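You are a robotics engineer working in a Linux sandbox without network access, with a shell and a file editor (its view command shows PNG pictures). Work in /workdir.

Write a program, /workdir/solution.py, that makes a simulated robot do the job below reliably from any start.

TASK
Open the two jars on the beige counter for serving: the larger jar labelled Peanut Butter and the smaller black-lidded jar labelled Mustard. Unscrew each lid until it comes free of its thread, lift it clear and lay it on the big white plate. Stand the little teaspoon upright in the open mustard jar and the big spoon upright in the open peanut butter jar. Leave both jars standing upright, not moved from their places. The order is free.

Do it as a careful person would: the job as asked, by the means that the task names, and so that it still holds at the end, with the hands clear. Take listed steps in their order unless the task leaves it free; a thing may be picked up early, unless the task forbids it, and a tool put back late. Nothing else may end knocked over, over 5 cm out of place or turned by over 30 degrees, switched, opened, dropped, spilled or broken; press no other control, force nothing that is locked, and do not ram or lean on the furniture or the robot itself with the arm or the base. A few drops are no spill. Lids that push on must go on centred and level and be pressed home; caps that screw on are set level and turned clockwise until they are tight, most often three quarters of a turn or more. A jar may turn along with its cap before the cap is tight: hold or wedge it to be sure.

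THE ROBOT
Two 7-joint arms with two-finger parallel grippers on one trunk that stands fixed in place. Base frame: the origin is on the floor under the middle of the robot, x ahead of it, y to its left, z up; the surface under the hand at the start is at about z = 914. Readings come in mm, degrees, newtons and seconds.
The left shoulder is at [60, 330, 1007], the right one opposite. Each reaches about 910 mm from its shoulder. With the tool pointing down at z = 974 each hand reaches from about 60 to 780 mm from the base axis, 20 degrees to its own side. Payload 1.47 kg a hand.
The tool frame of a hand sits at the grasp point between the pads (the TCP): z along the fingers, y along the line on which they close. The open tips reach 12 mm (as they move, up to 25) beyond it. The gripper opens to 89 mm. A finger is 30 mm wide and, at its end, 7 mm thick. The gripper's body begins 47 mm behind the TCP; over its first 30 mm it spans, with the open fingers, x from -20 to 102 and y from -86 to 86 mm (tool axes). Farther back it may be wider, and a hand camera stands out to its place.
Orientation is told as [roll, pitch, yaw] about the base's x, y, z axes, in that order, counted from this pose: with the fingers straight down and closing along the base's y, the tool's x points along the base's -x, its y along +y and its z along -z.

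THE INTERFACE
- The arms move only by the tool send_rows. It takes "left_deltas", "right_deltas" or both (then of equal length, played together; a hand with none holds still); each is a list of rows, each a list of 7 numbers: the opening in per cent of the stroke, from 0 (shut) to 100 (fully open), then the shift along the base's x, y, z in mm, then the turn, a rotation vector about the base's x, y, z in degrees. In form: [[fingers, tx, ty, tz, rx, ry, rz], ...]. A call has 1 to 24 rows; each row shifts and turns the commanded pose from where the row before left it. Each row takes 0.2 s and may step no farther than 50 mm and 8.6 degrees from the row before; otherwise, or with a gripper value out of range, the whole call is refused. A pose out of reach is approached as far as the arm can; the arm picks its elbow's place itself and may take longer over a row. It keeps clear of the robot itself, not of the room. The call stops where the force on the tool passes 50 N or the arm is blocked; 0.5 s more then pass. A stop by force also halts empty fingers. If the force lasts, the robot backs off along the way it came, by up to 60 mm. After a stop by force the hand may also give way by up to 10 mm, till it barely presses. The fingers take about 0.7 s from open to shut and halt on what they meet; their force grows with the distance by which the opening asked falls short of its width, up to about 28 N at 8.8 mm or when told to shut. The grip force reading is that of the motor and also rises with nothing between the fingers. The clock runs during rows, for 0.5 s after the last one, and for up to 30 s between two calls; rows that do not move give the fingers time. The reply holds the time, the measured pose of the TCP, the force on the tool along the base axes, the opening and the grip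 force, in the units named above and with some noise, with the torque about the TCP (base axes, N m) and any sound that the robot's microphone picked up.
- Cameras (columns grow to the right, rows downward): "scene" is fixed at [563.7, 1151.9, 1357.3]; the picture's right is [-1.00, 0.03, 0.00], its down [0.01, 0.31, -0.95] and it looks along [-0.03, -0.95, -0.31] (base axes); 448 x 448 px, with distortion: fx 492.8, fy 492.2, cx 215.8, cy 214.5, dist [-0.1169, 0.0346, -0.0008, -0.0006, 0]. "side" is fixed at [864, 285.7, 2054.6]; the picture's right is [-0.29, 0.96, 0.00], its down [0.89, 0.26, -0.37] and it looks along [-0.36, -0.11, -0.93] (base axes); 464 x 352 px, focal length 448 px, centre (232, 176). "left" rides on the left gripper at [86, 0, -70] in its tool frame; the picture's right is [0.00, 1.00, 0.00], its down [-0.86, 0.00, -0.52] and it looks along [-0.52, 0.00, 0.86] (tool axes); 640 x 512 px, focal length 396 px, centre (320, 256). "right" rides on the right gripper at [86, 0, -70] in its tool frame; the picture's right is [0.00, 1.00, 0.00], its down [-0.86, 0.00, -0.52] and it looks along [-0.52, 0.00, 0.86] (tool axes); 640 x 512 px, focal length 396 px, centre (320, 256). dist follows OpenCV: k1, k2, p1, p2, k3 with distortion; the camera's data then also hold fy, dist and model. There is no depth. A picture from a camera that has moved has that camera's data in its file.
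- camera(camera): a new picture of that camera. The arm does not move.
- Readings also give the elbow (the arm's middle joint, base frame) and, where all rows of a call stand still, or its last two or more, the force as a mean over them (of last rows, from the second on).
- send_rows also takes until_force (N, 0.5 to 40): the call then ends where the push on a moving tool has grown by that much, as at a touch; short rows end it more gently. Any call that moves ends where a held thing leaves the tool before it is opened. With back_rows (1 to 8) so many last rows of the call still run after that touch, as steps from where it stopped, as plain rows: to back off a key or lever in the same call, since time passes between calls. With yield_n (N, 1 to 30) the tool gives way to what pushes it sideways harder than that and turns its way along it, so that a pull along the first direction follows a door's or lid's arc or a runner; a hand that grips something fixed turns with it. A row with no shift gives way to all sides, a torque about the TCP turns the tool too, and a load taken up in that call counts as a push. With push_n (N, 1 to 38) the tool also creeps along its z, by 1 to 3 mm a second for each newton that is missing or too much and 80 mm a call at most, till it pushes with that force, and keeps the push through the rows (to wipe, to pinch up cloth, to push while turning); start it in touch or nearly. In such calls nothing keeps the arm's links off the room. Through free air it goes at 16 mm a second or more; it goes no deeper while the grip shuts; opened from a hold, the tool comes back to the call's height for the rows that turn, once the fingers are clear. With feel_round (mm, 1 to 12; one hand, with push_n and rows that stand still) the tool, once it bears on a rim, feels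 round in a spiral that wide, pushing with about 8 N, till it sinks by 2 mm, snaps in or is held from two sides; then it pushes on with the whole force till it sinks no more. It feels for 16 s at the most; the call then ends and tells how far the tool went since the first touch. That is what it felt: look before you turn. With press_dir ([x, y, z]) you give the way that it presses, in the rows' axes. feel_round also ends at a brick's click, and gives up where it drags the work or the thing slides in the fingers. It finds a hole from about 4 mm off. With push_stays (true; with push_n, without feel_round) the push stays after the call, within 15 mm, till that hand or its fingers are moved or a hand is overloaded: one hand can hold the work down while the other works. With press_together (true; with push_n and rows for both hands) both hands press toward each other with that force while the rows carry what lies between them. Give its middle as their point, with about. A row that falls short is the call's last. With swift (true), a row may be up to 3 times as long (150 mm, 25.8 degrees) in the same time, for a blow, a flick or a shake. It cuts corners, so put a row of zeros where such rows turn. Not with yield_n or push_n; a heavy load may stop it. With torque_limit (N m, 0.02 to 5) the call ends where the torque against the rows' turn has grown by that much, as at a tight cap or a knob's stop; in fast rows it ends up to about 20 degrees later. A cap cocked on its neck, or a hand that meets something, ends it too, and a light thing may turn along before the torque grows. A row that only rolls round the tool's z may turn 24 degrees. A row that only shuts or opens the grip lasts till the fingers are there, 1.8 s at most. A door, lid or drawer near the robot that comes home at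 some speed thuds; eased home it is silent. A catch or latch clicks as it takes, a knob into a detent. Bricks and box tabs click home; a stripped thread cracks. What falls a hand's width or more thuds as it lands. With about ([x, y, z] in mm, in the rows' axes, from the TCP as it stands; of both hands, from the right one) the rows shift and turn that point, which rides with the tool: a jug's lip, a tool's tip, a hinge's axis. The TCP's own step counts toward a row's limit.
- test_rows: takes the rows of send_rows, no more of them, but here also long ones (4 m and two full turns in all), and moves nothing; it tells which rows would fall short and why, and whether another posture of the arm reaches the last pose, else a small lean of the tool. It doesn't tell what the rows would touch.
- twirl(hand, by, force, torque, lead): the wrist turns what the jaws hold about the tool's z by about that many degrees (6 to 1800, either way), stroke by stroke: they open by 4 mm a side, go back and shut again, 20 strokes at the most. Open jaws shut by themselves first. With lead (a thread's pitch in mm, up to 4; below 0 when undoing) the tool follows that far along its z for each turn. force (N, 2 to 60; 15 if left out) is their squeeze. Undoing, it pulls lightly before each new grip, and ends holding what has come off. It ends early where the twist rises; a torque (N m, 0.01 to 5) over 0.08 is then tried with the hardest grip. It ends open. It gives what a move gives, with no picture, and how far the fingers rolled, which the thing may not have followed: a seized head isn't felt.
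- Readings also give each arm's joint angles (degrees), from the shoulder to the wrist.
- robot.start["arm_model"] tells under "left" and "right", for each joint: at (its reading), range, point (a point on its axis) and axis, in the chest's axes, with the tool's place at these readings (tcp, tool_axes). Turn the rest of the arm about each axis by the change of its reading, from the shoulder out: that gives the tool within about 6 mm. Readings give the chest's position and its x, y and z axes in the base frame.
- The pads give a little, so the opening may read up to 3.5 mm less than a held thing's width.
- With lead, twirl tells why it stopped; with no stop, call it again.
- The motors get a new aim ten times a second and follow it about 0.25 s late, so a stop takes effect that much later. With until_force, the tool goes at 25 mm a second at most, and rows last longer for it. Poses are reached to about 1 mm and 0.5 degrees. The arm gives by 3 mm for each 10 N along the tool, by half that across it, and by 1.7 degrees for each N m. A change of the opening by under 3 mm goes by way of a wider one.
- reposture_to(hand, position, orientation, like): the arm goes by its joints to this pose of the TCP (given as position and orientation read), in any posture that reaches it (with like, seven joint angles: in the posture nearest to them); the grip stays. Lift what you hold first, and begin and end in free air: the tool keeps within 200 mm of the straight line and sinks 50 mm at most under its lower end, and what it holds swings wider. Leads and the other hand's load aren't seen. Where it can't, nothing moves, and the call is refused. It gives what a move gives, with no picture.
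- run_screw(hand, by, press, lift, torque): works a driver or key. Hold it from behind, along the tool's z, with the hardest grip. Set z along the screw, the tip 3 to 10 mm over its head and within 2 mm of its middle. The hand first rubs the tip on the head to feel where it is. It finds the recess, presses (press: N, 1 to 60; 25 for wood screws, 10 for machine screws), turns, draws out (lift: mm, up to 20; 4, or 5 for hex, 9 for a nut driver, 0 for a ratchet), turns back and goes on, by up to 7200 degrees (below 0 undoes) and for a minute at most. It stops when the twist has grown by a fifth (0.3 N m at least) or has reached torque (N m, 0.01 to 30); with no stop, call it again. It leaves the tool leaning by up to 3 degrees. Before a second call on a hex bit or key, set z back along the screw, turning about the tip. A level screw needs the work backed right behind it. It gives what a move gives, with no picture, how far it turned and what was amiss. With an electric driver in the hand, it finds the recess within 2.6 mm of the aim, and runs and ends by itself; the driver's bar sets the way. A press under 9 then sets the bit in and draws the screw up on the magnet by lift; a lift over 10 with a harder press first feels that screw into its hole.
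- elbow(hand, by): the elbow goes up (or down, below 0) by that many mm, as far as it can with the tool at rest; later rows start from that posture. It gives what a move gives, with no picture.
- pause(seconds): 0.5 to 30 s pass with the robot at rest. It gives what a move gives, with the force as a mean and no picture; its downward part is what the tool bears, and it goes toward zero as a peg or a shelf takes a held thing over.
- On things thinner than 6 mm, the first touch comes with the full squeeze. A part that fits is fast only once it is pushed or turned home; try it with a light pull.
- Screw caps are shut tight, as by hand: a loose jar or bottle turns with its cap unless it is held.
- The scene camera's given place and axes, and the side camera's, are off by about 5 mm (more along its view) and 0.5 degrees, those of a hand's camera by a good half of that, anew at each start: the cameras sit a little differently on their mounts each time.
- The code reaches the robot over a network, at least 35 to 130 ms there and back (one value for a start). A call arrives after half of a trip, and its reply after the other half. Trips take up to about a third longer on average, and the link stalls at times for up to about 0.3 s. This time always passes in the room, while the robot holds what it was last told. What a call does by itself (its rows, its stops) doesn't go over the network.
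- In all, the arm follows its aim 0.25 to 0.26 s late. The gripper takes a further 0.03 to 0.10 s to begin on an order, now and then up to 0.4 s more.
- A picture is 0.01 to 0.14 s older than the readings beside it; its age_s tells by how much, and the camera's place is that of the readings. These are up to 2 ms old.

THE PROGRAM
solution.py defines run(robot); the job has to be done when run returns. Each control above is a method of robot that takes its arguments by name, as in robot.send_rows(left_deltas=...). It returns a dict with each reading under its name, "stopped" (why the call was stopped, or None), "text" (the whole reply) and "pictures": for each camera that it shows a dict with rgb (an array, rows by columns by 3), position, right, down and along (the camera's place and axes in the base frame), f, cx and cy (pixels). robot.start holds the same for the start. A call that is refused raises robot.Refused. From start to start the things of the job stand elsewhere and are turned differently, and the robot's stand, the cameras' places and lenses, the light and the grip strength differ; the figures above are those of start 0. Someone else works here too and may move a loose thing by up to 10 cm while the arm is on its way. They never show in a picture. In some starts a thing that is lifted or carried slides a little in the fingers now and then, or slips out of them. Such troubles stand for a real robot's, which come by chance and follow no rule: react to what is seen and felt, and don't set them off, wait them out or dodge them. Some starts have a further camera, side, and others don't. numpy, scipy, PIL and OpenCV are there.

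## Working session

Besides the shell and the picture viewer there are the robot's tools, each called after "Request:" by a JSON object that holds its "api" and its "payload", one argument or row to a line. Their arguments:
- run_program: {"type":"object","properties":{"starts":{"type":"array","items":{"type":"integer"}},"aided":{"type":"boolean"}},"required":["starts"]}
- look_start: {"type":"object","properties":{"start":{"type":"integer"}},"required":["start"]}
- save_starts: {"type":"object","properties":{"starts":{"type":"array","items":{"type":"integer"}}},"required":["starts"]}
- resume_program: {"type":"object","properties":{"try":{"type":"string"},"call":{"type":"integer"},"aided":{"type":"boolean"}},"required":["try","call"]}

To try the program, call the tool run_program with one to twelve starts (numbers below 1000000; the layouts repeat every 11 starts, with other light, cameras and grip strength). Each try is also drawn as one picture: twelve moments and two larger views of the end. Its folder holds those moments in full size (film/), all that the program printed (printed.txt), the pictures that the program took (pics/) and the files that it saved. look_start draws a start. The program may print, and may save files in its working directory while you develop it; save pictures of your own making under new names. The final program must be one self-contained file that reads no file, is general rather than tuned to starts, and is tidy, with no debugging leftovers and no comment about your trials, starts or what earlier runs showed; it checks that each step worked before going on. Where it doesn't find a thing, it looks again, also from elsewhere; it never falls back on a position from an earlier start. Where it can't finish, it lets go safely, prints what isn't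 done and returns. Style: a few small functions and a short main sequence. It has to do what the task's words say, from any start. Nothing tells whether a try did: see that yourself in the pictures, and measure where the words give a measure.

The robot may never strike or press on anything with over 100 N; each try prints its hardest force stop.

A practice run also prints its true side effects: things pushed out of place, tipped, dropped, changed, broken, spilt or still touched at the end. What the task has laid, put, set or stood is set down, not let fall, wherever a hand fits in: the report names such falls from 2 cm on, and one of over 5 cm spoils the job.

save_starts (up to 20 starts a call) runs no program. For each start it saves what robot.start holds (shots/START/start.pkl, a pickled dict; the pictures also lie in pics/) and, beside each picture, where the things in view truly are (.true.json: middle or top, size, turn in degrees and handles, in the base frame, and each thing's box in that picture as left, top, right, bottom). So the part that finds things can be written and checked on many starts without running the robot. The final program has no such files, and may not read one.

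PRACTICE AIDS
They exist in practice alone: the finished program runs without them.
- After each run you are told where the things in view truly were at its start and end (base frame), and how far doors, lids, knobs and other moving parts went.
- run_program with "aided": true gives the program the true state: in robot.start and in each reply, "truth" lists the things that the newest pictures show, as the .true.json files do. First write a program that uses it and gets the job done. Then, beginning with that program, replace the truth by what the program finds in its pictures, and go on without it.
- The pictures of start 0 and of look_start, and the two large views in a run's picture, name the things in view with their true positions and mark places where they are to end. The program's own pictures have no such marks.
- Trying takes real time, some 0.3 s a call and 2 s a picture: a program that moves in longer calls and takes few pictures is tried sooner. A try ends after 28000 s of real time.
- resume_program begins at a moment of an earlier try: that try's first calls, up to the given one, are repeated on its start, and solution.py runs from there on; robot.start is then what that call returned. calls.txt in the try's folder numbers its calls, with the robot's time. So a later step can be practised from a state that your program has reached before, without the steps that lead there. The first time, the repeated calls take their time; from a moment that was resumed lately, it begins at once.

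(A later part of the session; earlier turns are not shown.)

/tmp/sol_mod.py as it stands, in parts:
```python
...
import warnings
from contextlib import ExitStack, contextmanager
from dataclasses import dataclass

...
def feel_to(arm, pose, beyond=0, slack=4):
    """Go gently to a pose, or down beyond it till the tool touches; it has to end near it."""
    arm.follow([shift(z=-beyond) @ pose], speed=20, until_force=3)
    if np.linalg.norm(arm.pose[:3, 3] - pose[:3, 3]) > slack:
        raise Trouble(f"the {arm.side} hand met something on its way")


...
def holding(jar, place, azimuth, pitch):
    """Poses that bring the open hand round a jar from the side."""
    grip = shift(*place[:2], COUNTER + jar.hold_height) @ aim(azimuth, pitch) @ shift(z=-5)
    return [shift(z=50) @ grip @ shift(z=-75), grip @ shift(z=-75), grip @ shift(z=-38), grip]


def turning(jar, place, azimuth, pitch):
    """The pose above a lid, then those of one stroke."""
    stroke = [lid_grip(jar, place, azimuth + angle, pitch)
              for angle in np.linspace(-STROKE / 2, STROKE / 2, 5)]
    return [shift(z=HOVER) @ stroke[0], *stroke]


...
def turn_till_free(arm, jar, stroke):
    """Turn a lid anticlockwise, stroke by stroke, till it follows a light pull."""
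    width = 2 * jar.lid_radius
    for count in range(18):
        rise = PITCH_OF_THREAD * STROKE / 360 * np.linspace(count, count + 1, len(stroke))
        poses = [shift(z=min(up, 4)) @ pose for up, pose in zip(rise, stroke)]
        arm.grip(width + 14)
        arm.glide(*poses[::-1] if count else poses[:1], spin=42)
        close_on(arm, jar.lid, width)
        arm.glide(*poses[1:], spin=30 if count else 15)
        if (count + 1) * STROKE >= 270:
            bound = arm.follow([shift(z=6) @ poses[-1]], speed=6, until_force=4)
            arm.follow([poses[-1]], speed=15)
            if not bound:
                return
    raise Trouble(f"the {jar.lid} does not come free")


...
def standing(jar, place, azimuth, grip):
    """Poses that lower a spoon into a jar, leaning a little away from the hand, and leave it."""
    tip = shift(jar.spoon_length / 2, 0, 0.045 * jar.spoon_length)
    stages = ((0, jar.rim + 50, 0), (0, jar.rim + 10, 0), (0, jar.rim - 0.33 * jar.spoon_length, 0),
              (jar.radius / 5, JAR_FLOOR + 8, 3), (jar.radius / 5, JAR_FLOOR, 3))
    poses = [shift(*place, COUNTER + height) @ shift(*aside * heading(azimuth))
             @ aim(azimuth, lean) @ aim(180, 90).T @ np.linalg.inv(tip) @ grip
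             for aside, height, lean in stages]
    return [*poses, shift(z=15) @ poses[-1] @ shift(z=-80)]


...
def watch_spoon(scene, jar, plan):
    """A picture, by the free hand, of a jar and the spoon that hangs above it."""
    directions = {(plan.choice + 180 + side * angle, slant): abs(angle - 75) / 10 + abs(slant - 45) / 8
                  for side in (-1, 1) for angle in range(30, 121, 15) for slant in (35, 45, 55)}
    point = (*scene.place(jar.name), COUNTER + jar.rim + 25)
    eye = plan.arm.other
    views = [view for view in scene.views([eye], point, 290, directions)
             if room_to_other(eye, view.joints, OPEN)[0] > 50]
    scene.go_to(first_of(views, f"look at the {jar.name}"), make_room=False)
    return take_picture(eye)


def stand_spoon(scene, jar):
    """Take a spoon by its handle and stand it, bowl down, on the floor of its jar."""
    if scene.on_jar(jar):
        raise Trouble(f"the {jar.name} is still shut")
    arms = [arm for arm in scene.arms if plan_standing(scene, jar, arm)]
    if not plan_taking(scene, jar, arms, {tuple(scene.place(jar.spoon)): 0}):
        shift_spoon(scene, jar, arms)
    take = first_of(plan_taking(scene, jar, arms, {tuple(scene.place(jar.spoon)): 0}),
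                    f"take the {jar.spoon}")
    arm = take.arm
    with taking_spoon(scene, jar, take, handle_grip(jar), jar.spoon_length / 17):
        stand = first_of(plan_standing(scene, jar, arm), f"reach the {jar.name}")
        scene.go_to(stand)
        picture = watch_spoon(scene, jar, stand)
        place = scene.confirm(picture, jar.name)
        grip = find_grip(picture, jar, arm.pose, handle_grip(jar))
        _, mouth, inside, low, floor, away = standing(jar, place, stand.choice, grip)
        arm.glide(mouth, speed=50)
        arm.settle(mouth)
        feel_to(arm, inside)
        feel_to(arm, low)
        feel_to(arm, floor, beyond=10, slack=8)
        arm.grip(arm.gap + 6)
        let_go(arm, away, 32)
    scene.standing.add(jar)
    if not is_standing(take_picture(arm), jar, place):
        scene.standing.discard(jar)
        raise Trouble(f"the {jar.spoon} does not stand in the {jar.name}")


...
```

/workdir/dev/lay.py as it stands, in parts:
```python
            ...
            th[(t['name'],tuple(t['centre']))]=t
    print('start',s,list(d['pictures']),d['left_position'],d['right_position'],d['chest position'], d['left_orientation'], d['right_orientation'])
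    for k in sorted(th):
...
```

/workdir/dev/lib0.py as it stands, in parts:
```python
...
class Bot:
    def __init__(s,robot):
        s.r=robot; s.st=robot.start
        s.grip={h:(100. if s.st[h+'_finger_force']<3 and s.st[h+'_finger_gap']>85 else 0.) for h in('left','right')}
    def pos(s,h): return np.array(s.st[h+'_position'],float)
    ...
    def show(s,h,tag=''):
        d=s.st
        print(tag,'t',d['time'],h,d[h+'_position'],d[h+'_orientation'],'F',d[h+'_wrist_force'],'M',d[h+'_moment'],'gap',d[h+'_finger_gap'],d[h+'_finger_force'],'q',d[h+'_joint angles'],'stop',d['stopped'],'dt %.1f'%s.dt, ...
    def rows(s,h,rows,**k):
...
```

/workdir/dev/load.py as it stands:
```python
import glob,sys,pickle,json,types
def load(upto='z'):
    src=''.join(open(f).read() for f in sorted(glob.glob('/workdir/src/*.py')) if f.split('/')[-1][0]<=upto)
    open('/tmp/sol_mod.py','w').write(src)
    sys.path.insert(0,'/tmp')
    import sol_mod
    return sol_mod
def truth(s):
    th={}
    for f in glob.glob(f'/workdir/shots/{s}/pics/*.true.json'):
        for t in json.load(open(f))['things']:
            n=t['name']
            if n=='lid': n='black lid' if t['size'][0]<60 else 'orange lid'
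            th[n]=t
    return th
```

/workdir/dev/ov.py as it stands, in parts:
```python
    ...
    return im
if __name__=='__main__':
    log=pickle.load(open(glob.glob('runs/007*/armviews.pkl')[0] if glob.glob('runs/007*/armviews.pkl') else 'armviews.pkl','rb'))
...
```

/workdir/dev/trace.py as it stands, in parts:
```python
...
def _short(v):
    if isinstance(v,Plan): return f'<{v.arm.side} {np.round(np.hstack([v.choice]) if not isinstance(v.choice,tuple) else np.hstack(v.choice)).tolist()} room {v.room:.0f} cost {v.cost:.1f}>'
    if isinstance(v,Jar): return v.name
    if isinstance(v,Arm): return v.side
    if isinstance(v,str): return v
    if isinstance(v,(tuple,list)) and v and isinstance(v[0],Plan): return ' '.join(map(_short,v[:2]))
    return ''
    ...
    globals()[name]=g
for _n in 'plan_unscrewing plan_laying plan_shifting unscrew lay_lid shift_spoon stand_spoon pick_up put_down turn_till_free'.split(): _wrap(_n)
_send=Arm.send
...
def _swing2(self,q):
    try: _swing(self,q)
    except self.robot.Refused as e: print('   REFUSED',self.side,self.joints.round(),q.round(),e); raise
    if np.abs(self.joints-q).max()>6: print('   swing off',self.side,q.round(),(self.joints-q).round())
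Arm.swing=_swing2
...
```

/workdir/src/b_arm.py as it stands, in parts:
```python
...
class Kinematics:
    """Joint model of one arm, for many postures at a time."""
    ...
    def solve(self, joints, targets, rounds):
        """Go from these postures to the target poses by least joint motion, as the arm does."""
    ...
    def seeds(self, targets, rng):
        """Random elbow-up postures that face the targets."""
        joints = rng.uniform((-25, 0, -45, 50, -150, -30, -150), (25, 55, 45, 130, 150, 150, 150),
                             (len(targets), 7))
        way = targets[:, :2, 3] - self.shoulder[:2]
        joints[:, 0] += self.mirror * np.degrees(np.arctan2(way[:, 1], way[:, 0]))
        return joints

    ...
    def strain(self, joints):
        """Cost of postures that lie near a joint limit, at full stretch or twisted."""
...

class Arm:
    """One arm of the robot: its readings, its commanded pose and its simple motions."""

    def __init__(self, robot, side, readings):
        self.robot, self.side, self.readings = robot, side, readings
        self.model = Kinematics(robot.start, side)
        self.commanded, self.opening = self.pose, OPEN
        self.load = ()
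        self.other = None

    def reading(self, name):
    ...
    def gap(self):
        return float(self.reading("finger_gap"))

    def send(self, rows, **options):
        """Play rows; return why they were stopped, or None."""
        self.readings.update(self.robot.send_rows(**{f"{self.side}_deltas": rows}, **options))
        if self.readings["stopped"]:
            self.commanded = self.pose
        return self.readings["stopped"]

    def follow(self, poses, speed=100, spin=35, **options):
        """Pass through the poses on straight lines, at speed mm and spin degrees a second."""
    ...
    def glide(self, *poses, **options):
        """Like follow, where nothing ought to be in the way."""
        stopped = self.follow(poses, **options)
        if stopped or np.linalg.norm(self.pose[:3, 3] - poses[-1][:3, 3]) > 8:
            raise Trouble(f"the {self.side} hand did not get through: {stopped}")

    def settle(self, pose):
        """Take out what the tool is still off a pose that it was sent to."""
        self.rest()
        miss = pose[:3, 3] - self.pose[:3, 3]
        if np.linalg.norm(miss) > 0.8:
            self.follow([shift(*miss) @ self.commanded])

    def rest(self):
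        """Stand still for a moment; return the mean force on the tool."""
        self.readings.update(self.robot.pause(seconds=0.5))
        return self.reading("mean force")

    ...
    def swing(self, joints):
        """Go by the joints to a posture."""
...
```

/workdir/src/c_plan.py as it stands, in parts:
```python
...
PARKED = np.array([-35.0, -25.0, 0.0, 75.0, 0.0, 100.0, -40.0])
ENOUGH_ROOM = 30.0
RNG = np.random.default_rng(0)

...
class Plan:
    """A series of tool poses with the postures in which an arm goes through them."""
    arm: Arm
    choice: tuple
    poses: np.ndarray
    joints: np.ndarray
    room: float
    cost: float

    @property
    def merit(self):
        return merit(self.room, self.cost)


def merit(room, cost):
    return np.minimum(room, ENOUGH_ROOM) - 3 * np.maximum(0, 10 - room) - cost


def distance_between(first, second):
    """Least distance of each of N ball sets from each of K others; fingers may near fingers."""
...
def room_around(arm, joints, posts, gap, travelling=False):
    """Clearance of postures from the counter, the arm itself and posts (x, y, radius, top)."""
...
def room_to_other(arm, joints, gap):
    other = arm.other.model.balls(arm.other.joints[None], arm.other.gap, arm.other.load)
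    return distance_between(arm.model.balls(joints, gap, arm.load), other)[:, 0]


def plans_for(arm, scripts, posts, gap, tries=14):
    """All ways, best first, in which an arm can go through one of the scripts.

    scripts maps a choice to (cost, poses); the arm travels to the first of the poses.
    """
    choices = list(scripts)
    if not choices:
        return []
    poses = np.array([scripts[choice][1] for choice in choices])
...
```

View /workdir/runs/016_start1/film.png

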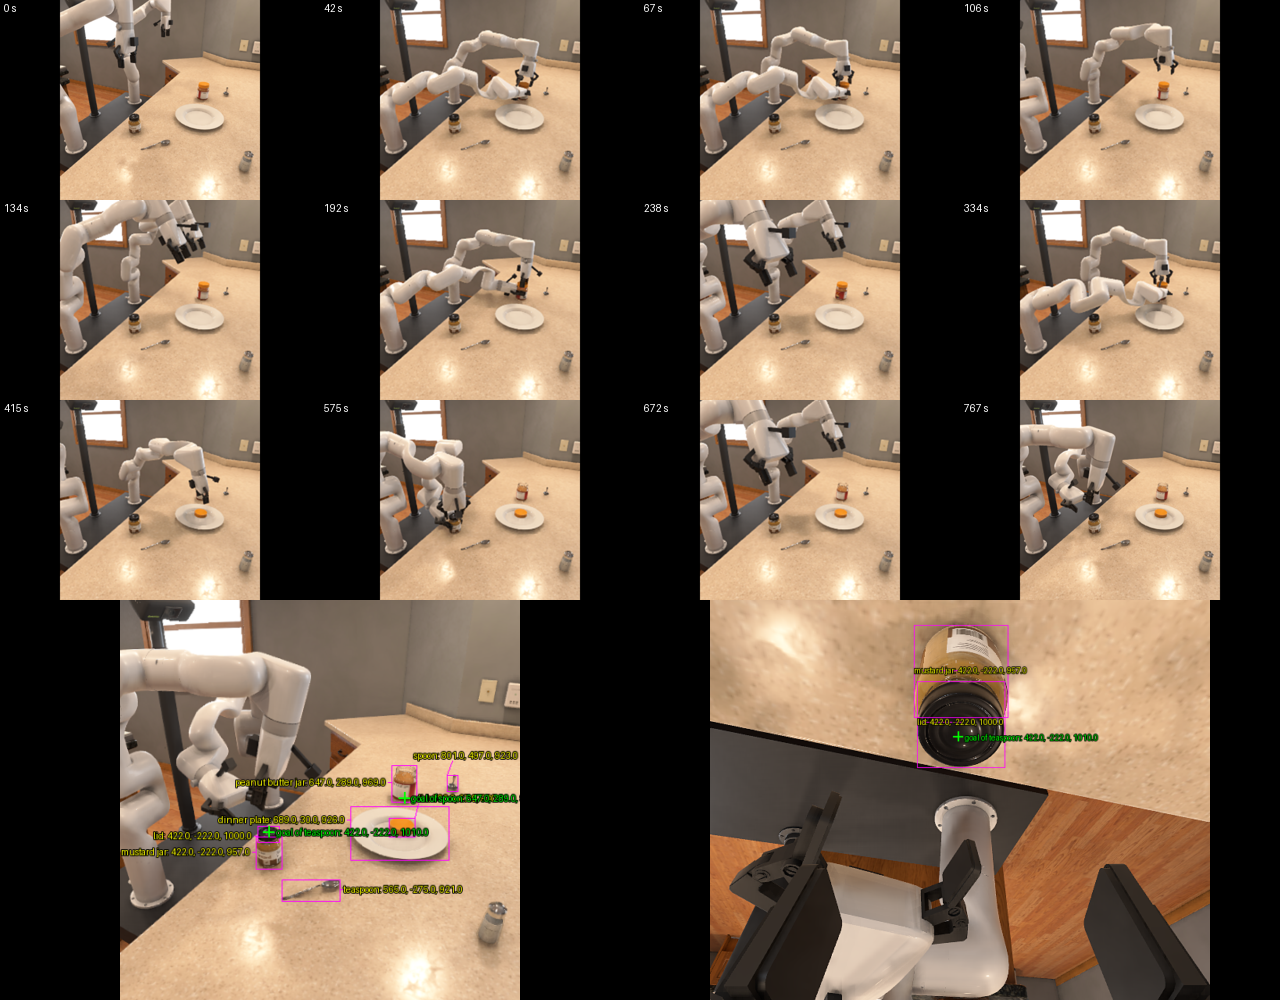

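```bash
cd /workdir; cat > src/a_head.py <<'E'
"""Open the two jars, lay their lids on the plate and stand a spoon in each jar.

One hand holds a jar from the side while the other unscrews its lid from above. Things are
found with the hand cameras, and every motion is planned on a ball model of the arms.
Lengths are in mm and angles in degrees; a pose is a 4 x 4 matrix in the base frame.
"""
import itertools
import math
import warnings
from contextlib import ExitStack
from dataclasses import dataclass
from typing import NamedTuple

import cv2
import numpy as np
from scipy.optimize import least_squares
from scipy.sparse.csgraph import dijkstra
from scipy.spatial.distance import cdist
from scipy.spatial.transform import Rotation

COUNTER = 914.0
OPEN = 89.0
WELL_RADIUS, WELL_FLOOR, JAR_FLOOR = 79, 6, 4


@dataclass(frozen=True)
class Round:
    name: str
    radius: float
    height: float

    def balls(self):
        return np.array([(0, 0, self.height / 2, self.radius)])


@dataclass(frozen=True)
class Spoon:
    name: str
    length: float

    def balls(self):
        return np.array([(-82, 0, 2, 12), (-50, 0, 4, 12), (-17, 0, 8, 12), (17, 0, 12, 12),
                         (52, 0, 8, 20), (76, 0, 8, 20)]) * self.length / 189


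@dataclass(frozen=True)
class Jar(Round):
    lid: Round
    lid_seat: float
    spoon: Spoon


MUSTARD = Jar("mustard jar", 30, 86, Round("black lid", 25.5, 13), 76, Spoon("teaspoon", 140))
PEANUT = Jar("peanut butter jar", 39, 110, Round("orange lid", 36.8, 20), 93,
             Spoon("big spoon", 189))
JARS = (MUSTARD, PEANUT)
PLATE, SHAKER = Round("plate", 134, 25), Round("shaker", 24, 90)


class Place(NamedTuple):
    """Where the underside of a thing is, above the counter; a spoon heads toward its bowl."""
    x: float
    y: float
    height: float = 0.0
    heading: float = 0.0

    @property
    def frame(self):
        return shift(self.x, self.y, COUNTER + self.height) @ turn("z", self.heading)

    def distance(self, other):
        return math.dist(self[:2], other[:2])

    def moved(self, way, azimuth, spin=0):
        x, y, _ = way * direction(azimuth)
        return Place(self.x + x, self.y + y, self.height, self.heading + spin)


class Trouble(Exception):
    """A step did not work out."""


# ---------------------------------------------------------------- geometry

def direction(azimuth):
    return np.array([math.cos(math.radians(azimuth)), math.sin(math.radians(azimuth)), 0.0])


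def shift(x=0.0, y=0.0, z=0.0):
    pose = np.eye(4)
    pose[:3, 3] = x, y, z
    return pose


def turn(axis, angle):
    pose = np.eye(4)
    pose[:3, :3] = Rotation.from_euler(axis, angle, degrees=True).as_matrix()
    return pose


def aim(azimuth, pitch):
    """Tool turned so that the fingers point to azimuth, pitch below level, camera on top."""
    return turn("zyz", (180, pitch + 90, azimuth))


def apply(pose, points):
    return points @ np.swapaxes(pose[..., :3, :3], -1, -2) + pose[..., None, :3, 3]


def move_balls(pose, balls):
    return np.column_stack([apply(pose, balls[:, :3]), balls[:, 3]])


def step_between(start, end):
    """Shift and rotation vector, in base axes, that lead from one pose to another."""
    spin = end[..., :3, :3] @ np.swapaxes(start[..., :3, :3], -1, -2)
    return np.concatenate([end[..., :3, 3] - start[..., :3, 3],
                           Rotation.from_matrix(spin).as_rotvec(degrees=True)], -1)


def tip_reach(gap):
    """How far the finger tips stand beyond the TCP at an opening."""
    return math.sqrt(55 ** 2 - (gap / 2 - 9) ** 2) - 30


E
python - <<'E'
s=open('/workdir/src/b_arm.py').read()
s=s.replace('''class Arm:
    """One arm''','''class Hold(NamedTuple):
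    """A thing in a hand: the tool's pose in the thing's frame, and its width there."""
    thing: object
    grip: np.ndarray
    width: float


class Arm:
    """One arm''')
s=s.replace('''        self.load = ()
        self.other = None
''','''        self.hold = self.other = None
''')
s=s.replace('''    def send(self, rows''','''    @property
    def load(self):
        """Balls around the held thing, in the tool frame."""
        if self.hold is None:
            return ()
        return move_balls(np.linalg.inv(self.hold.grip), self.hold.thing.balls())

    def send(self, rows''')
open('/workdir/src/b_arm.py','w').write(s)

s=open('/workdir/src/c_plan.py').read()
a=s.index('def plans_for'); 
s=s[:a]+'''def plans_for(arm, scripts, posts, gap, tries=6):
    """All ways, best first, in which an arm can go through one of the scripts.

    A script is (choice, cost, poses); the arm travels to the first of its poses.
    """
    if not scripts:
        return []
    choices, costs, poses = zip(*scripts)
    poses = np.array(poses)
    wrists = (poses @ (0, 0, -WRIST, 1))[..., :3] - arm.model.shoulder
    which = np.repeat(np.flatnonzero(np.linalg.norm(wrists, axis=2).max(1) < WRIST_REACH), tries)
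    joints = arm.model.seeds(poses[which, -1], RNG)[:, None]
    room = np.full(len(which), np.inf)
    for index in reversed(range(poses.shape[1])):
        if not len(which):
            return []
        last = index == poses.shape[1] - 1
        found, good = arm.model.solve(joints[:, 0], poses[which, index], 22 if last else 6)
        good &= arm.model.strain(found) < 30
        if good.any():
            room[good] = np.minimum(room[good], room_around(arm, found[good], posts, gap))
        good &= room > 3
        joints = found[:, None] if last else np.concatenate([found[:, None], joints], 1)
        which, joints, room = which[good], joints[good], room[good]
    cost = arm.model.strain(joints).max(1) + np.abs(joints[:, 0] - arm.joints).max(1) / 80
    cost += np.abs(np.diff(joints[..., :5], axis=1)).max((1, 2), initial=0) / 15
    merits = merit(room) - cost - np.array(costs)[which]
    return [Plan(arm, choices[which[k]], poses[which[k]], joints[k], merits[k])
            for k in np.argsort(-merits)]


def best_of(plans, count, each=1):
    """The best few plans, with only so many for each choice."""
    kept, seen = [], Counter()
    for plan in sorted(plans, key=lambda plan: -plan.merit):
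        seen[plan.choice] += 1
        if seen[plan.choice] <= each:
            kept.append(plan)
    return kept[:count]


def best(plans, purpose):
    if not plans:
        raise Trouble(f"there is no way to {purpose}")
    return max(plans, key=lambda plan: plan.merit)


def way_points(arm, ends):
    """Postures to choose a path from: some near its ends, and some in between."""
    near = np.repeat(ends, 40, axis=0)
    poses = arm.model.poses(near)
    poses[:, :3, 3] += (RNG.normal((0, 0, 70), 55, (len(near), 3))
                        - RNG.uniform(0, 120, (len(near), 1)) * poses[:, :3, 2])
    near = arm.model.solve(near, poses, 5)[0]
    lifted = arm.model.solve(ends, shift(z=70) @ arm.model.poses(ends), 5)[0]
    between = RNG.dirichlet((1, 1, 0.7), 200) @ np.vstack([lifted, PARKED])
    between += RNG.normal(0, (20, 15, 15, 15, 25, 25, 25), between.shape)
    return np.clip(np.vstack([lifted, near, between, PARKED]), *(arm.model.limits + (6, -6)).T)


def find_path(arm, goal, posts):
    """Postures that lead clear of everything to the goal, by a lazily checked road map."""
    def room(joints):
        return np.minimum(room_around(arm, joints, posts, arm.gap, travelling=True),
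                          room_to_other(arm, joints, arm.gap) - 5)

    def is_clear(joints):
        needed = (spare + cdist(joints, ends, w=JOINT_WEIGHTS) / 10).min(1)
        return room(joints) >= np.minimum(needed, ENOUGH_ROOM)

    ends = np.array([arm.joints, goal])
    spare = room(ends) - 3
    nodes = way_points(arm, ends)
    nodes = np.vstack([ends, nodes[is_clear(nodes)]])
    lengths = cdist(nodes, nodes, w=JOINT_WEIGHTS) + 15
    checked = set()
    for _ in range(500):
        distance, before = dijkstra(lengths, indices=0, return_predecessors=True)
        if not np.isfinite(distance[1]):
            break
        route = [1]
        while route[0] != 0:
            route.insert(0, before[route[0]])
        for a, b in set(itertools.pairwise(route)) - checked:
            if not is_clear(np.linspace(nodes[a], nodes[b], int(lengths[a, b] / 4))).all():
                lengths[a, b] = lengths[b, a] = 0
                break
            checked.add((a, b))
        else:
            return nodes[route]
    return None


def swing_through(arm, start, end):
    """Go along a straight line of the joints, in pieces on which the tool hardly strays."""
    way = np.linspace(start, end, 9)
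    places = arm.model.poses(way)[:, :3, 3]
    strays = np.linalg.norm(places - np.linspace(places[0], places[-1], 9), axis=1).max()
    if strays > 120 or places[:, 2].min() < places[[0, -1], 2].min() - 25:
        swing_through(arm, start, way[4])
        swing_through(arm, way[4], end)
        return
    try:
        arm.swing(end)
    except arm.robot.Refused:
        arm.glide(*arm.model.poses(way[1:]), speed=150)


def travel(arm, goal, posts):
    """Bring an arm to a posture; return whether there was a free way."""
    if np.abs(goal - arm.joints).max() < 1:
        return True
    path = find_path(arm, goal, posts)
    if path is None:
        return False
    for start, end in itertools.pairwise(path):
        swing_through(arm, start, end)
    return True


'''
s=s.replace('''    joints: np.ndarray
    room: float
    cost: float

    @property
    def merit(self):
        return merit(self.room, self.cost)


def merit(room, cost):
    return np.minimum(room, ENOUGH_ROOM) - 3 * np.maximum(0, 10 - room) - cost
''','''    joints: np.ndarray
    merit: float
    partner: "Plan" = None


def merit(room, enough=ENOUGH_ROOM):
    return np.minimum(room - enough, 0) - 3 * np.maximum(0, 10 - room)
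''')
s=s.replace("ENOUGH_ROOM = 30.0\n","ENOUGH_ROOM = 25.0\nWRIST, WRIST_REACH = 247, 715\nJOINT_WEIGHTS = (4, 4, 3, 3, 1, 1, 0.3)\n")
s=s.replace("    choice: tuple\n","    choice: object\n")
open('/workdir/src/c_plan.py','w').write(s)
s=open('/workdir/src/a_head.py').read()
s=s.replace("from contextlib","from collections import Counter\nfrom contextlib")
open('/workdir/src/a_head.py','w').write(s)
E
cat > src/e_scene.py <<'E'
# ---------------------------------------------------------------- the scene

CAMERA = shift(86, 0, -70) @ turn("y", -31.2)
SURVEY = ((620, 420), (620, -420), (660, 130), (660, -130))


class Scene:
    """The arms and what is known of the things on the counter."""

    def __init__(self, robot):
        readings = dict(robot.start)
        self.arms = left, right = Arm(robot, "left", readings), Arm(robot, "right", readings)
        left.other, right.other = right, left
        self.places = {}
        self.standing = set()

    def place(self, thing):
        if thing not in self.places:
            raise Trouble(f"the {thing.name} is not to be seen")
        return self.places[thing]

    def hand_with(self, thing):
        return next((arm for arm in self.arms if arm.hold and arm.hold.thing == thing), None)

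    def is_shut(self, jar):
        return jar.lid in self.places and self.places[jar.lid].height > PLATE.height

    def on_plate(self, lid):
        return (lid in self.places and PLATE in self.places
                and self.places[lid].distance(self.places[PLATE]) + lid.radius < WELL_RADIUS + 12)

    def posts(self, *but):
        """Upright cylinders (x, y, radius, top) around all things but the named ones."""
        posts = []
        for thing, place in self.places.items():
            if thing in but:
                continue
            if isinstance(thing, Spoon):
                posts += [(x, y, radius, place.height + 16)
                          for x, y, _, radius in move_balls(place.frame, thing.balls())]
            else:
                out = thing.spoon.length + 8 - thing.height if thing in self.standing else 0
                posts.append((*place[:2], thing.radius + out / 3, place.height + thing.height + out))
        return np.reshape(posts, (-1, 4))

    def room_for(self, thing, place, *but):
        """How far a thing would be from its nearest neighbour if it were put at a place."""
        balls, posts = move_balls(place.frame, thing.balls()), self.posts(thing, *but)
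        return (cdist(balls[:, :2], posts[:, :2]) - posts[:, 2] - balls[:, 3:]).min(initial=np.inf)

    def park(self, arm):
        if not travel(arm, PARKED, self.posts()):
            travel(arm.other, PARKED, self.posts())
            if not travel(arm, PARKED, self.posts()):
                raise Trouble(f"the {arm.side} arm cannot get out of the way")

    def go_to(self, plan, make_room=True):
        """Bring an arm to the start of its plan, after the other has got out of the way."""
        arm = plan.arm
        in_the_way = make_room and room_to_other(arm, plan.joints, OPEN).min() < 60
        if in_the_way or not travel(arm, plan.joints[0], self.posts()):
            if make_room:
                self.park(arm.other)
            if not travel(arm, plan.joints[0], self.posts()):
                raise Trouble(f"there is no free way for the {arm.side} arm")

    def views(self, arm, point, distance, angles):
        """Plans that aim a hand camera at a point; angles holds (azimuth, slant, cost)."""
        away = shift(z=-distance) @ np.linalg.inv(CAMERA)
        return plans_for(arm, [((azimuth, slant), cost, [shift(*point) @ aim(azimuth, 90 - slant) @ away])
                               for azimuth, slant, cost in angles], self.posts(), OPEN)

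    def look_down(self, spot, distance):
        arm = min(self.arms, key=lambda arm: math.dist(arm.model.shoulder[:2], spot))
        angles = [(azimuth, slant, abs(azimuth) / 10 + slant / 3)
                  for azimuth in (-20, 0, 20) for slant in (0, 15, 30)]
        self.go_to(best(self.views(arm, (*spot, COUNTER), distance, angles), "look"))
        return take_picture(arm)

    def survey(self):
        """Look over the whole counter and find everything anew."""
        pictures = [self.look_down(spot, 480) for spot in SURVEY]
        self.places = find_all(pictures, [arm.hold.thing for arm in self.arms if arm.hold])

    def confirm(self, picture, thing):
        """Measure a thing's place once more; it has to be about where it was taken to be."""
        place = find_near(picture, thing, self.places[thing])
        if place is None or place.distance(self.places[thing]) > 15:
            raise Trouble(f"the {thing.name} is not where it was taken to be")
        self.places[thing] = place
        return place


E
cat > src/f_skills.py <<'E'
# ---------------------------------------------------------------- picking and placing

HOVER = 90
AZIMUTHS = range(0, 360, 15)


def from_above(pose):
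    return [shift(z=HOVER) @ pose, shift(z=HOVER / 3) @ pose, pose]


def plans_at(arm, hold, places, posts):
    """Plans that take or put a thing from above; places maps each place to its cost."""
    scripts = [(place, cost, from_above(place.frame @ hold.grip)) for place, cost in places.items()]
    return plans_for(arm, scripts, posts, hold.width + 15)


def free_places(scene, thing, headings):
    """Places on the middle of the counter with room for a thing; the cost grows to the sides."""
    spots = [Place(x, y) for x in range(500, 701, 65) for y in range(-480, 481, 60)]
    places = [spot._replace(heading=heading) for spot in spots for heading in headings]
    return {place: abs(place.y) / 40 for place in places if scene.room_for(thing, place) > 30}


def feel_to(arm, pose, beyond=0, slack=4):
    """Go gently to a pose, or down beyond it till the tool touches; it has to end near it."""
    arm.follow([shift(z=-beyond) @ pose], speed=20, until_force=3)
    if np.linalg.norm(arm.pose[:3, 3] - pose[:3, 3]) > slack:
        raise Trouble(f"the {arm.side} hand met something on its way")


def close_on(arm, thing, width):
    if abs(arm.grip(0) - width) > 4:
        raise Trouble(f"the {arm.side} hand has no proper hold of the {thing.name}")


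def let_go(arm, *away):
    """Open the fingers a little, draw the hand back and open them fully."""
    arm.grip(arm.gap + 14)
    arm.hold = None
    arm.follow(away, speed=80)
    arm.grip(OPEN)


def pick_up(scene, plan, hold):
    """Take a thing that lies on the counter or the plate."""
    arm, thing = plan.arm, hold.thing
    scene.go_to(plan)
    scene.places[thing] = plan.choice
    above, near, grip = from_above(scene.confirm(take_picture(arm), thing).frame @ hold.grip)
    try:
        arm.grip(hold.width + 18)
        arm.glide(above, near)
        arm.settle(near)
        feel_to(arm, grip, beyond=4 if isinstance(thing, Spoon) else 0)
        close_on(arm, thing, hold.width)
    except Trouble:
        let_go(arm, above)
        raise
    arm.hold = hold
    del scene.places[thing]
    arm.glide(above, speed=70)


def put_down(scene, arm, place):
    """Lower what the hand holds till it rests, let go of it and see that it lies there."""
    thing = arm.hold.thing
    above, near, grip = from_above(place.frame @ arm.hold.grip)
    try:
        arm.glide(near)
        feel_to(arm, grip, beyond=15, slack=12)
    except Trouble:
        arm.follow([above])
        raise
    let_go(arm, above)
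    scene.places[thing] = place
    scene.confirm(take_picture(arm), thing)


def set_aside(scene, arm):
    """Put what a hand holds down on a free part of the counter."""
    places = free_places(scene, arm.hold.thing, AZIMUTHS[::3])
    plan = best(plans_at(arm, arm.hold, places, scene.posts()), f"put the {arm.hold.thing.name} down")
    scene.go_to(plan)
    put_down(scene, arm, plan.choice)


# ---------------------------------------------------------------- the lids

STROKE = 60
RISE_PER_STROKE = 0.7
LID_PITCHES = (90, 75, 105, 60, 120, 45, 35)


def lid_hold(lid, pitch):
    """Pinch of a lid's rim with the lowest corner of the fingers just above its underside."""
    slope = math.cos(math.radians(pitch))
    inward = min(15, 3 / max(abs(slope), 0.01))
    tips = shift(math.copysign(15 - inward, slope), 0, -tip_reach(2 * lid.radius))
    return Hold(lid, shift(z=1.5 + inward * abs(slope)) @ aim(0, pitch) @ tips, 2 * lid.radius)


def plans_to_plate(scene, arm, hold):
    """Plans that lay a lid in the plate's well, to one side so that the other has room too."""
    plate, lid = scene.place(PLATE), hold.thing
    inward = math.degrees(math.atan2(arm.model.shoulder[1] - plate.y, -plate.x))
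    spots = {plate.moved(WELL_RADIUS - lid.radius - 6, inward + angle): abs(abs(angle) - 65) / 5
             for angle in (0, -35, 35, -65, 65, -90, 90, -125, 125, 180)}
    places = {spot._replace(height=WELL_FLOOR, heading=heading): cost
              for spot, cost in spots.items() if scene.room_for(lid, spot, PLATE) > 8
              for heading in AZIMUTHS[::2]}
    return plans_at(arm, hold, places, scene.posts(PLATE, lid))


def laying_costs(scene, arm, lid):
    """For each pitch of the hand on a lid, how awkward it then is to get it on the plate."""
    return {pitch: abs(pitch - 90) / 4 - max(
        (plan.merit for plan in plans_to_plate(scene, arm, lid_hold(lid, pitch))), default=-70)
        for pitch in LID_PITCHES}


def holding(jar, place, azimuth, pitch):
    """Poses that bring the open hand round a jar from the side."""
    grip = shift(place.x, place.y, COUNTER + 0.55 * jar.height) @ aim(azimuth, pitch) @ shift(z=-5)
    return [shift(z=50) @ grip @ shift(z=-75), grip @ shift(z=-75), grip @ shift(z=-38), grip]


def turning(jar, place, azimuth, pitch):
    """The pose above a lid, then those of one stroke."""
    grip = lid_hold(jar.lid, pitch).grip
    stroke = [place._replace(heading=azimuth + angle).frame @ grip
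              for angle in np.linspace(-STROKE / 2, STROKE / 2, 5)]
    return [shift(z=HOVER) @ stroke[2], *stroke]


def plan_unscrewing(scene, jar):
    """The best plan for turning a lid; its partner is the other arm's for holding the jar."""
    place, posts = scene.place(jar.lid), scene.posts(jar, jar.lid)
    holds = [((azimuth, pitch), pitch / 2, holding(jar, place, azimuth, pitch))
             for azimuth in AZIMUTHS for pitch in (10, 16, 24)]
    plans = []
    for arm in scene.arms:
        turns = [((azimuth, pitch), cost, turning(jar, place, azimuth, pitch))
                 for pitch, cost in laying_costs(scene, arm, jar.lid).items() for azimuth in AZIMUTHS]
        turners = best_of(plans_for(arm, turns, posts, OPEN), 90)
        holders = best_of(plans_for(arm.other, holds, posts, OPEN, 12), 50, each=2)
        if not turners or not holders:
            continue
        room = np.min([distance_between(
            arm.model.balls(np.array([plan.joints[a] for plan in turners]), OPEN),
            arm.other.model.balls(np.array([plan.joints[b] for plan in holders]), OPEN))
            for a, b in ((0, 0), (0, 3), (1, 3), (3, 3), (5, 3))], axis=0)
        plans += [replace(turners[a], partner=holders[b],
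                          merit=turners[a].merit + holders[b].merit + merit(room[a, b], 16))
                  for a, b in np.argwhere(room > 5)]
    return best(plans, f"unscrew the {jar.lid.name}")


def turn_till_free(arm, lid, stroke):
    """Turn a lid anticlockwise, stroke by stroke, till it follows a light pull."""
    for count in range(15):
        rises = RISE_PER_STROKE * np.minimum(np.linspace(count, count + 1, len(stroke)), 6)
        poses = [shift(z=rise) @ pose for rise, pose in zip(rises, stroke)]
        if count:
            arm.grip(arm.gap + 14)
            arm.glide(*poses[::-1], spin=40)
        close_on(arm, lid, 2 * lid.radius)
        arm.glide(*poses[1:], spin=30 if count else 15)
        if not arm.follow([shift(z=7) @ poses[-1]], speed=8, until_force=3.5):
            return
        arm.follow([poses[-1]])
    raise Trouble(f"the {lid.name} does not come free")


def unscrew(scene, jar):
    """Hold a jar with one hand while the other unscrews its lid and lifts it clear."""
    plan = plan_unscrewing(scene, jar)
    turner, holder = plan.arm, plan.partner.arm
    scene.go_to(plan.partner)
    scene.go_to(plan, make_room=False)
    place = scene.confirm(take_picture(turner), jar.lid)
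    raised, before, _, around = holding(jar, place, *plan.partner.choice)
    holder.glide(before)
    try:
        feel_to(holder, around)
        close_on(holder, jar, 2 * jar.radius)
        place = scene.confirm(take_picture(turner), jar.lid)
        above, *stroke = turning(jar, place, *plan.choice)
        try:
            turner.glide(above, shift(z=25) @ stroke[0])
            feel_to(turner, stroke[0])
            turn_till_free(turner, jar.lid, stroke)
            feel_to(turner, shift(z=22) @ stroke[-1])
        except Trouble:
            let_go(turner, shift(z=30) @ turner.commanded, above)
            raise
        turner.hold = lid_hold(jar.lid, plan.choice[1])
        scene.places[jar] = Place(*scene.places.pop(jar.lid)[:2])
        turner.glide(above)
    finally:
        holder.grip(OPEN)
        holder.follow([before, raised])


def take_lid(scene, lid):
    """Pick up a lid that lies on the counter, in a way that suits laying it on the plate."""
    place = scene.place(lid)
    posts = scene.posts(lid, PLATE) if place.height else scene.posts(lid)
    options = [(plan, lid_hold(lid, pitch)) for arm in scene.arms
               for pitch, cost in laying_costs(scene, arm, lid).items()
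               for plan in plans_at(arm, lid_hold(lid, pitch), {
                   place._replace(heading=heading): cost for heading in AZIMUTHS}, posts)[:1]]
    plan = best([plan for plan, _ in options], f"take the {lid.name}")
    pick_up(scene, plan, next(hold for option, hold in options if option is plan))


def lay_lid(scene, arm):
    """Lay the held lid on the plate, or aside where this grip does not reach that far."""
    plans = plans_to_plate(scene, arm, arm.hold)
    if not plans:
        set_aside(scene, arm)
        return
    scene.go_to(plans[0])
    before = scene.place(PLATE)
    now, spot = scene.confirm(take_picture(arm), PLATE), plans[0].choice
    put_down(scene, arm, spot._replace(x=spot.x + now.x - before.x, y=spot.y + now.y - before.y))


def work_on_lid(scene, jar):
    """Take the next step toward the lid lying on the plate."""
    if arm := scene.hand_with(jar.lid):
        lay_lid(scene, arm)
    elif scene.is_shut(jar):
        unscrew(scene, jar)
    else:
        take_lid(scene, jar.lid)


# ---------------------------------------------------------------- the spoons

def handle_hold(jar):
    """Pinch of a spoon's handle that leaves enough of it free to reach the jar's floor."""
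    middle = jar.spoon.length / 2 - (jar.height - JAR_FLOOR) - 6 - 15
    return Hold(jar.spoon, shift(middle, 0, tip_reach(18)) @ aim(180, 90), jar.spoon.length / 18)


def neck_hold(spoon, side, pitch, roll):
    """Pinch of a spoon's neck, which stands high enough for a leaning hand."""
    grip = turn("x", roll) @ aim(side, pitch) @ shift(z=-tip_reach(18))
    corners = np.array([(x, y, tip_reach(18)) for x in (-15, 15) for y in (-10, 10)])
    return Hold(spoon, shift(z=-apply(grip, corners)[:, 2].min()) @ grip, 5.5)


def standing(jar, place, azimuth, grip):
    """Poses that lower a spoon into a jar, leaning a little away from the hand, and leave it."""
    length = jar.spoon.length
    from_tip = aim(180, 90).T @ shift(-length / 2, 0, -0.045 * length) @ grip
    stages = ((0, jar.height + 50, 0), (0, jar.height + 10, 0), (0, jar.height - length / 3, 0),
              (jar.radius / 6, JAR_FLOOR + 8, 3), (jar.radius / 6, JAR_FLOOR, 3))
    poses = [shift(*place.moved(aside, azimuth)[:2], COUNTER + height) @ aim(azimuth, lean) @ from_tip
             for aside, height, lean in stages]
    return [*poses, shift(z=20) @ poses[-1] @ shift(z=-80)]


def plans_to_jar(scene, jar, arm):
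    scripts = [(azimuth, 0, standing(jar, scene.place(jar), azimuth, handle_hold(jar).grip))
               for azimuth in AZIMUTHS]
    return plans_for(arm, scripts, scene.posts(jar, jar.spoon), 25, 12)


def shift_spoon(scene, jar, arms):
    """Move a spoon to a free place where one of the arms can take it by its handle."""
    spoon, place, posts = jar.spoon, scene.place(jar.spoon), scene.posts(jar.spoon)
    places = free_places(scene, spoon, place.heading + np.array([0, -45, 45]))
    places = {new: new.distance(place) / 30 + abs(new.heading - place.heading) / 30 for new in places}
    goals = best_of([plan for arm in arms for plan in plans_at(arm, handle_hold(jar), places, posts)], 12)
    goals = {goal.choice: -goal.merit for goal in goals}
    leans = list(itertools.product((0, 180), range(45, 136, 15), range(-30, 31, 10)))
    scripts = [(lean, abs(lean[1] - 90) / 8 + abs(lean[2]) / 4,
                from_above(place.frame @ neck_hold(spoon, *lean).grip)) for lean in leans]
    plans = [replace(take, partner=put, merit=take.merit + put.merit)
             for arm in scene.arms for take in best_of(plans_for(arm, scripts, posts, 20), 5)
             for put in plans_at(arm, neck_hold(spoon, *take.choice), goals, posts)[:1]]
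    plan = best(plans, f"reach the {spoon.name}")
    pick_up(scene, replace(plan, choice=place), neck_hold(spoon, *plan.choice))
    scene.go_to(plan.partner)
    put_down(scene, plan.arm, plan.partner.choice)


def take_spoon(scene, jar):
    arms = [arm for arm in scene.arms if plans_to_jar(scene, jar, arm)]
    hold, here = handle_hold(jar), {scene.place(jar.spoon): 0}
    plans = [plan for arm in arms for _ in range(3)
             for plan in plans_at(arm, hold, here, scene.posts(jar.spoon)) if plan.merit > -35]
    if plans:
        pick_up(scene, best(plans, "take it"), hold)
    else:
        shift_spoon(scene, jar, arms)


def watch_spoon(scene, jar, plan):
    """A picture, by the free hand, of a jar and the spoon that hangs above it."""
    eye, point = plan.arm.other, (*scene.place(jar)[:2], COUNTER + jar.height + 25)
    angles = [(plan.choice + 180 + side * angle, slant, abs(angle - 75) / 10 + abs(slant - 45) / 8)
              for side in (-1, 1) for angle in range(30, 121, 15) for slant in (35, 45, 55)]
    views = best_of(scene.views(eye, point, 290, angles), 40, each=2)
    views = [view for view in views if room_to_other(eye, view.joints, OPEN)[0] > 50]
    scene.go_to(best(views, f"look at the {jar.name}"), make_room=False)
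    return take_picture(eye)


def stand_spoon(scene, jar, arm):
    """Stand the held spoon, bowl down, on the floor of its jar."""
    plan = best(plans_to_jar(scene, jar, arm), f"reach the {jar.name}")
    scene.go_to(plan)
    picture = watch_spoon(scene, jar, plan)
    place, grip = scene.confirm(picture, jar), find_grip(picture, arm)
    above, mouth, inside, low, floor, away = standing(jar, place, plan.choice, grip)
    try:
        arm.glide(above, mouth, speed=50)
        arm.settle(mouth)
        feel_to(arm, inside)
        feel_to(arm, low)
        feel_to(arm, floor, beyond=10, slack=8)
    except Trouble:
        arm.follow([inside, above] if arm.pose[2, 3] < inside[2, 3] else [above], speed=30)
        raise
    arm.grip(arm.gap + 6)
    let_go(arm, away)
    if not is_standing(take_picture(arm), jar, place):
        raise Trouble(f"the {jar.spoon.name} does not stand in the {jar.name}")
    scene.standing.add(jar)


def work_on_spoon(scene, jar):
    """Take the next step toward the spoon standing in its jar."""
    arm = scene.hand_with(jar.spoon)
    if not arm:
        take_spoon(scene, jar)
    elif np.allclose(arm.hold.grip, handle_hold(jar).grip):
        stand_spoon(scene, jar, arm)
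    else:
        set_aside(scene, arm)


E
cat > src/g_main.py <<'E'
# ---------------------------------------------------------------- the job

def recover(scene):
    """Find out what the hands still hold, open the empty ones and look everything over."""
    for arm in scene.arms:
        if arm.hold and abs(arm.grip(0) - arm.hold.width) > 4:
            arm.hold = None
        if not arm.hold:
            arm.grip(OPEN)
    scene.survey()


def pursue(scene, work, jar, is_done):
    """Work on a part of the job till it is done or there has been too much trouble."""
    troubles, in_doubt = 0, not scene.places
    for _ in range(14):
        try:
            if in_doubt:
                recover(scene)
                in_doubt = False
            if is_done() or troubles > 4:
                break
            work(scene, jar)
        except Trouble as trouble:
            print(f"Trouble: {trouble}.")
            troubles, in_doubt = troubles + 1, True
    for arm in scene.arms:
        if arm.hold:
            set_aside(scene, arm)


def run(robot):
    scene = Scene(robot)
    for jar in (PEANUT, MUSTARD):
        pursue(scene, work_on_lid, jar, lambda: scene.on_plate(jar.lid))
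    for jar in (MUSTARD, PEANUT):
        pursue(scene, work_on_spoon, jar, lambda: jar in scene.standing or scene.is_shut(jar))
    for arm in scene.arms:
        scene.park(arm)
E
sed -i 's/from dataclasses import dataclass/from dataclasses import dataclass, replace/; /ExitStack/d' src/a_head.py
cat > dev/aided.py <<'E'
# ---- practice only: the true state stands in for the pictures
import pickle
LOG=[]
def truth_places(truth):
    out={}
    for t in truth:
        n=t['name']; c=t['centre']
        if n=='lid':
            jar=MUSTARD if max(t['size'])<60 else PEANUT
            h=c[2]-COUNTER-jar.lid.height/2
            if h<130: out[jar.lid]=Place(c[0],c[1],jar.lid_seat if h>40 else 6 if h>3 else 0)
        elif n in('spoon','teaspoon'):
            if t['tilt']<45 and c[2]<COUNTER+40: out[(PEANUT if n=='spoon' else MUSTARD).spoon]=Place(c[0],c[1],0,t['yaw'])
        else:
            k={'dinner plate':PLATE,'salt shaker':SHAKER,MUSTARD.name:MUSTARD,PEANUT.name:PEANUT}.get(n)
            if k: out[k]=Place(*c[:2])
    return out
def take_picture(arm):
    import inspect
    arm.rest()
    o=arm.robot.camera(camera=arm.side); p=dict(o['pictures'][arm.side]); p['truth']=o['truth']
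    p['by']=[f.function for f in inspect.stack()[1:4]]; p['side']=arm.side
    p['readings']={k:v for k,v in arm.readings.items() if k.startswith(('left_','right_','time'))}
    p['holds']={a.side:a.hold and (a.hold.thing.name,a.hold.grip,a.hold.width) for a in(arm,arm.other)}
    q=dict(p); q['png']=cv2.imencode('.png',q.pop('rgb'))[1]; LOG.append(q)
    pickle.dump({'model':{k:arm.robot.start[k] for k in('arm_model','chest position')},'log':LOG},open('log.pkl','wb'))
    return p
def find_all(pictures,held):
    out={}
    for p in pictures: out.update(truth_places(p['truth']))
    return {k:v for k,v in out.items() if k not in held}
def find_near(picture,thing,place):
    p=truth_places(picture['truth']).get(thing)
    return p and (p if isinstance(thing,Spoon) else p._replace(heading=place.heading))
def spoon_truth(picture,spoon): return [t for t in picture['truth'] if t['name']==('spoon' if spoon.length>150 else 'teaspoon')]
def find_grip(picture,arm):
    sp=arm.hold.thing; grip=arm.hold.grip
    for t in spoon_truth(picture,sp): print('   in hand off',(apply(np.linalg.inv(arm.pose),np.array([t['centre']]))[0]-apply(np.linalg.inv(grip),np.array([[0,0,.05*sp.length]]))[0]).round(1),'tilt',t['tilt'])
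    return grip
def is_standing(picture,jar,place):
    t=spoon_truth(picture,jar.spoon); print('   stands',[(x['centre'],x['tilt']) for x in t])
    return bool(t) and t[0]['tilt']>55
E
python - <<'E'
s=open('/workdir/dev/trace.py').read()
a=s.index("    if isinstance(v,Plan)"); b=s.index("    if isinstance(v,Arm)")
s=s[:a]+'''    if isinstance(v,Plan): return f'<{v.arm.side} {np.round(v.choice).tolist()} merit {v.merit:.1f}>'+(_short(v.partner) if v.partner else '')
    if isinstance(v,(Round,Spoon)): return v.name
    if isinstance(v,Hold): return 'hold '+v.thing.name
    if isinstance(v,Place): return str(np.round(v).tolist())
'''+s[b:]
s=s.replace("'plan_unscrewing plan_laying plan_shifting unscrew lay_lid shift_spoon stand_spoon pick_up put_down turn_till_free'","'plan_unscrewing unscrew take_lid lay_lid shift_spoon stand_spoon pick_up put_down set_aside recover'")
s=s.replace(".max()>6: print",".max()>16: print")
open('/workdir/dev/trace.py','w').write(s)
E
cat > dev/fake.py <<'E'
"""kinematic stand-in for the robot, to test the planning on many layouts"""
import sys,time,math,io,contextlib; sys.path.insert(0,'/workdir/dev')
from load import *
S=load('g'); import numpy as np
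from scipy.spatial.transform import Rotation as Rot
exec(open('/workdir/dev/aided.py').read(),S.__dict__)
exec(open('/workdir/dev/trace.py').read(),S.__dict__)
class Fake:
    class Refused(Exception): pass
    def __init__(s,st,places):
        s.start=st; s.K={h:S.Kinematics(st,h) for h in('left','right')}; s.q={h:np.array(st[h+'_joint angles']) for h in s.K}
        s.cmd={h:s.K[h].poses(s.q[h][None])[0] for h in s.K}; s.gap={h:89. for h in s.K}; s.t=0; s.worst=99; s.lim=99; s.calls=0; s.places=places
    def out(s):
        s.calls+=1; d={'stopped':None,'time':s.t}
        for h in s.K:
            P=s.K[h].poses(s.q[h][None])[0]
            d.update({h+'_position':P[:3,3],h+'_orientation':Rot.from_matrix(P[:3,:3]@S.TOOL_DOWN).as_euler('xyz',degrees=True),h+'_joint angles':s.q[h],h+'_finger_gap':s.gap[h],h+'_mean force':[0,0,0],h+'_moment':[0,0,0],h+'_wrist_force':[0,0,0]})
        return d
    def check(s):
        d=S.distance_between(*[s.K[h].balls(s.q[h][None],s.gap[h]) for h in s.K])[0,0]; s.worst=min(s.worst,d)
        for h in s.K: s.lim=min(s.lim,np.minimum(s.q[h]-s.K[h].limits[:,0],s.K[h].limits[:,1]-s.q[h]).min())
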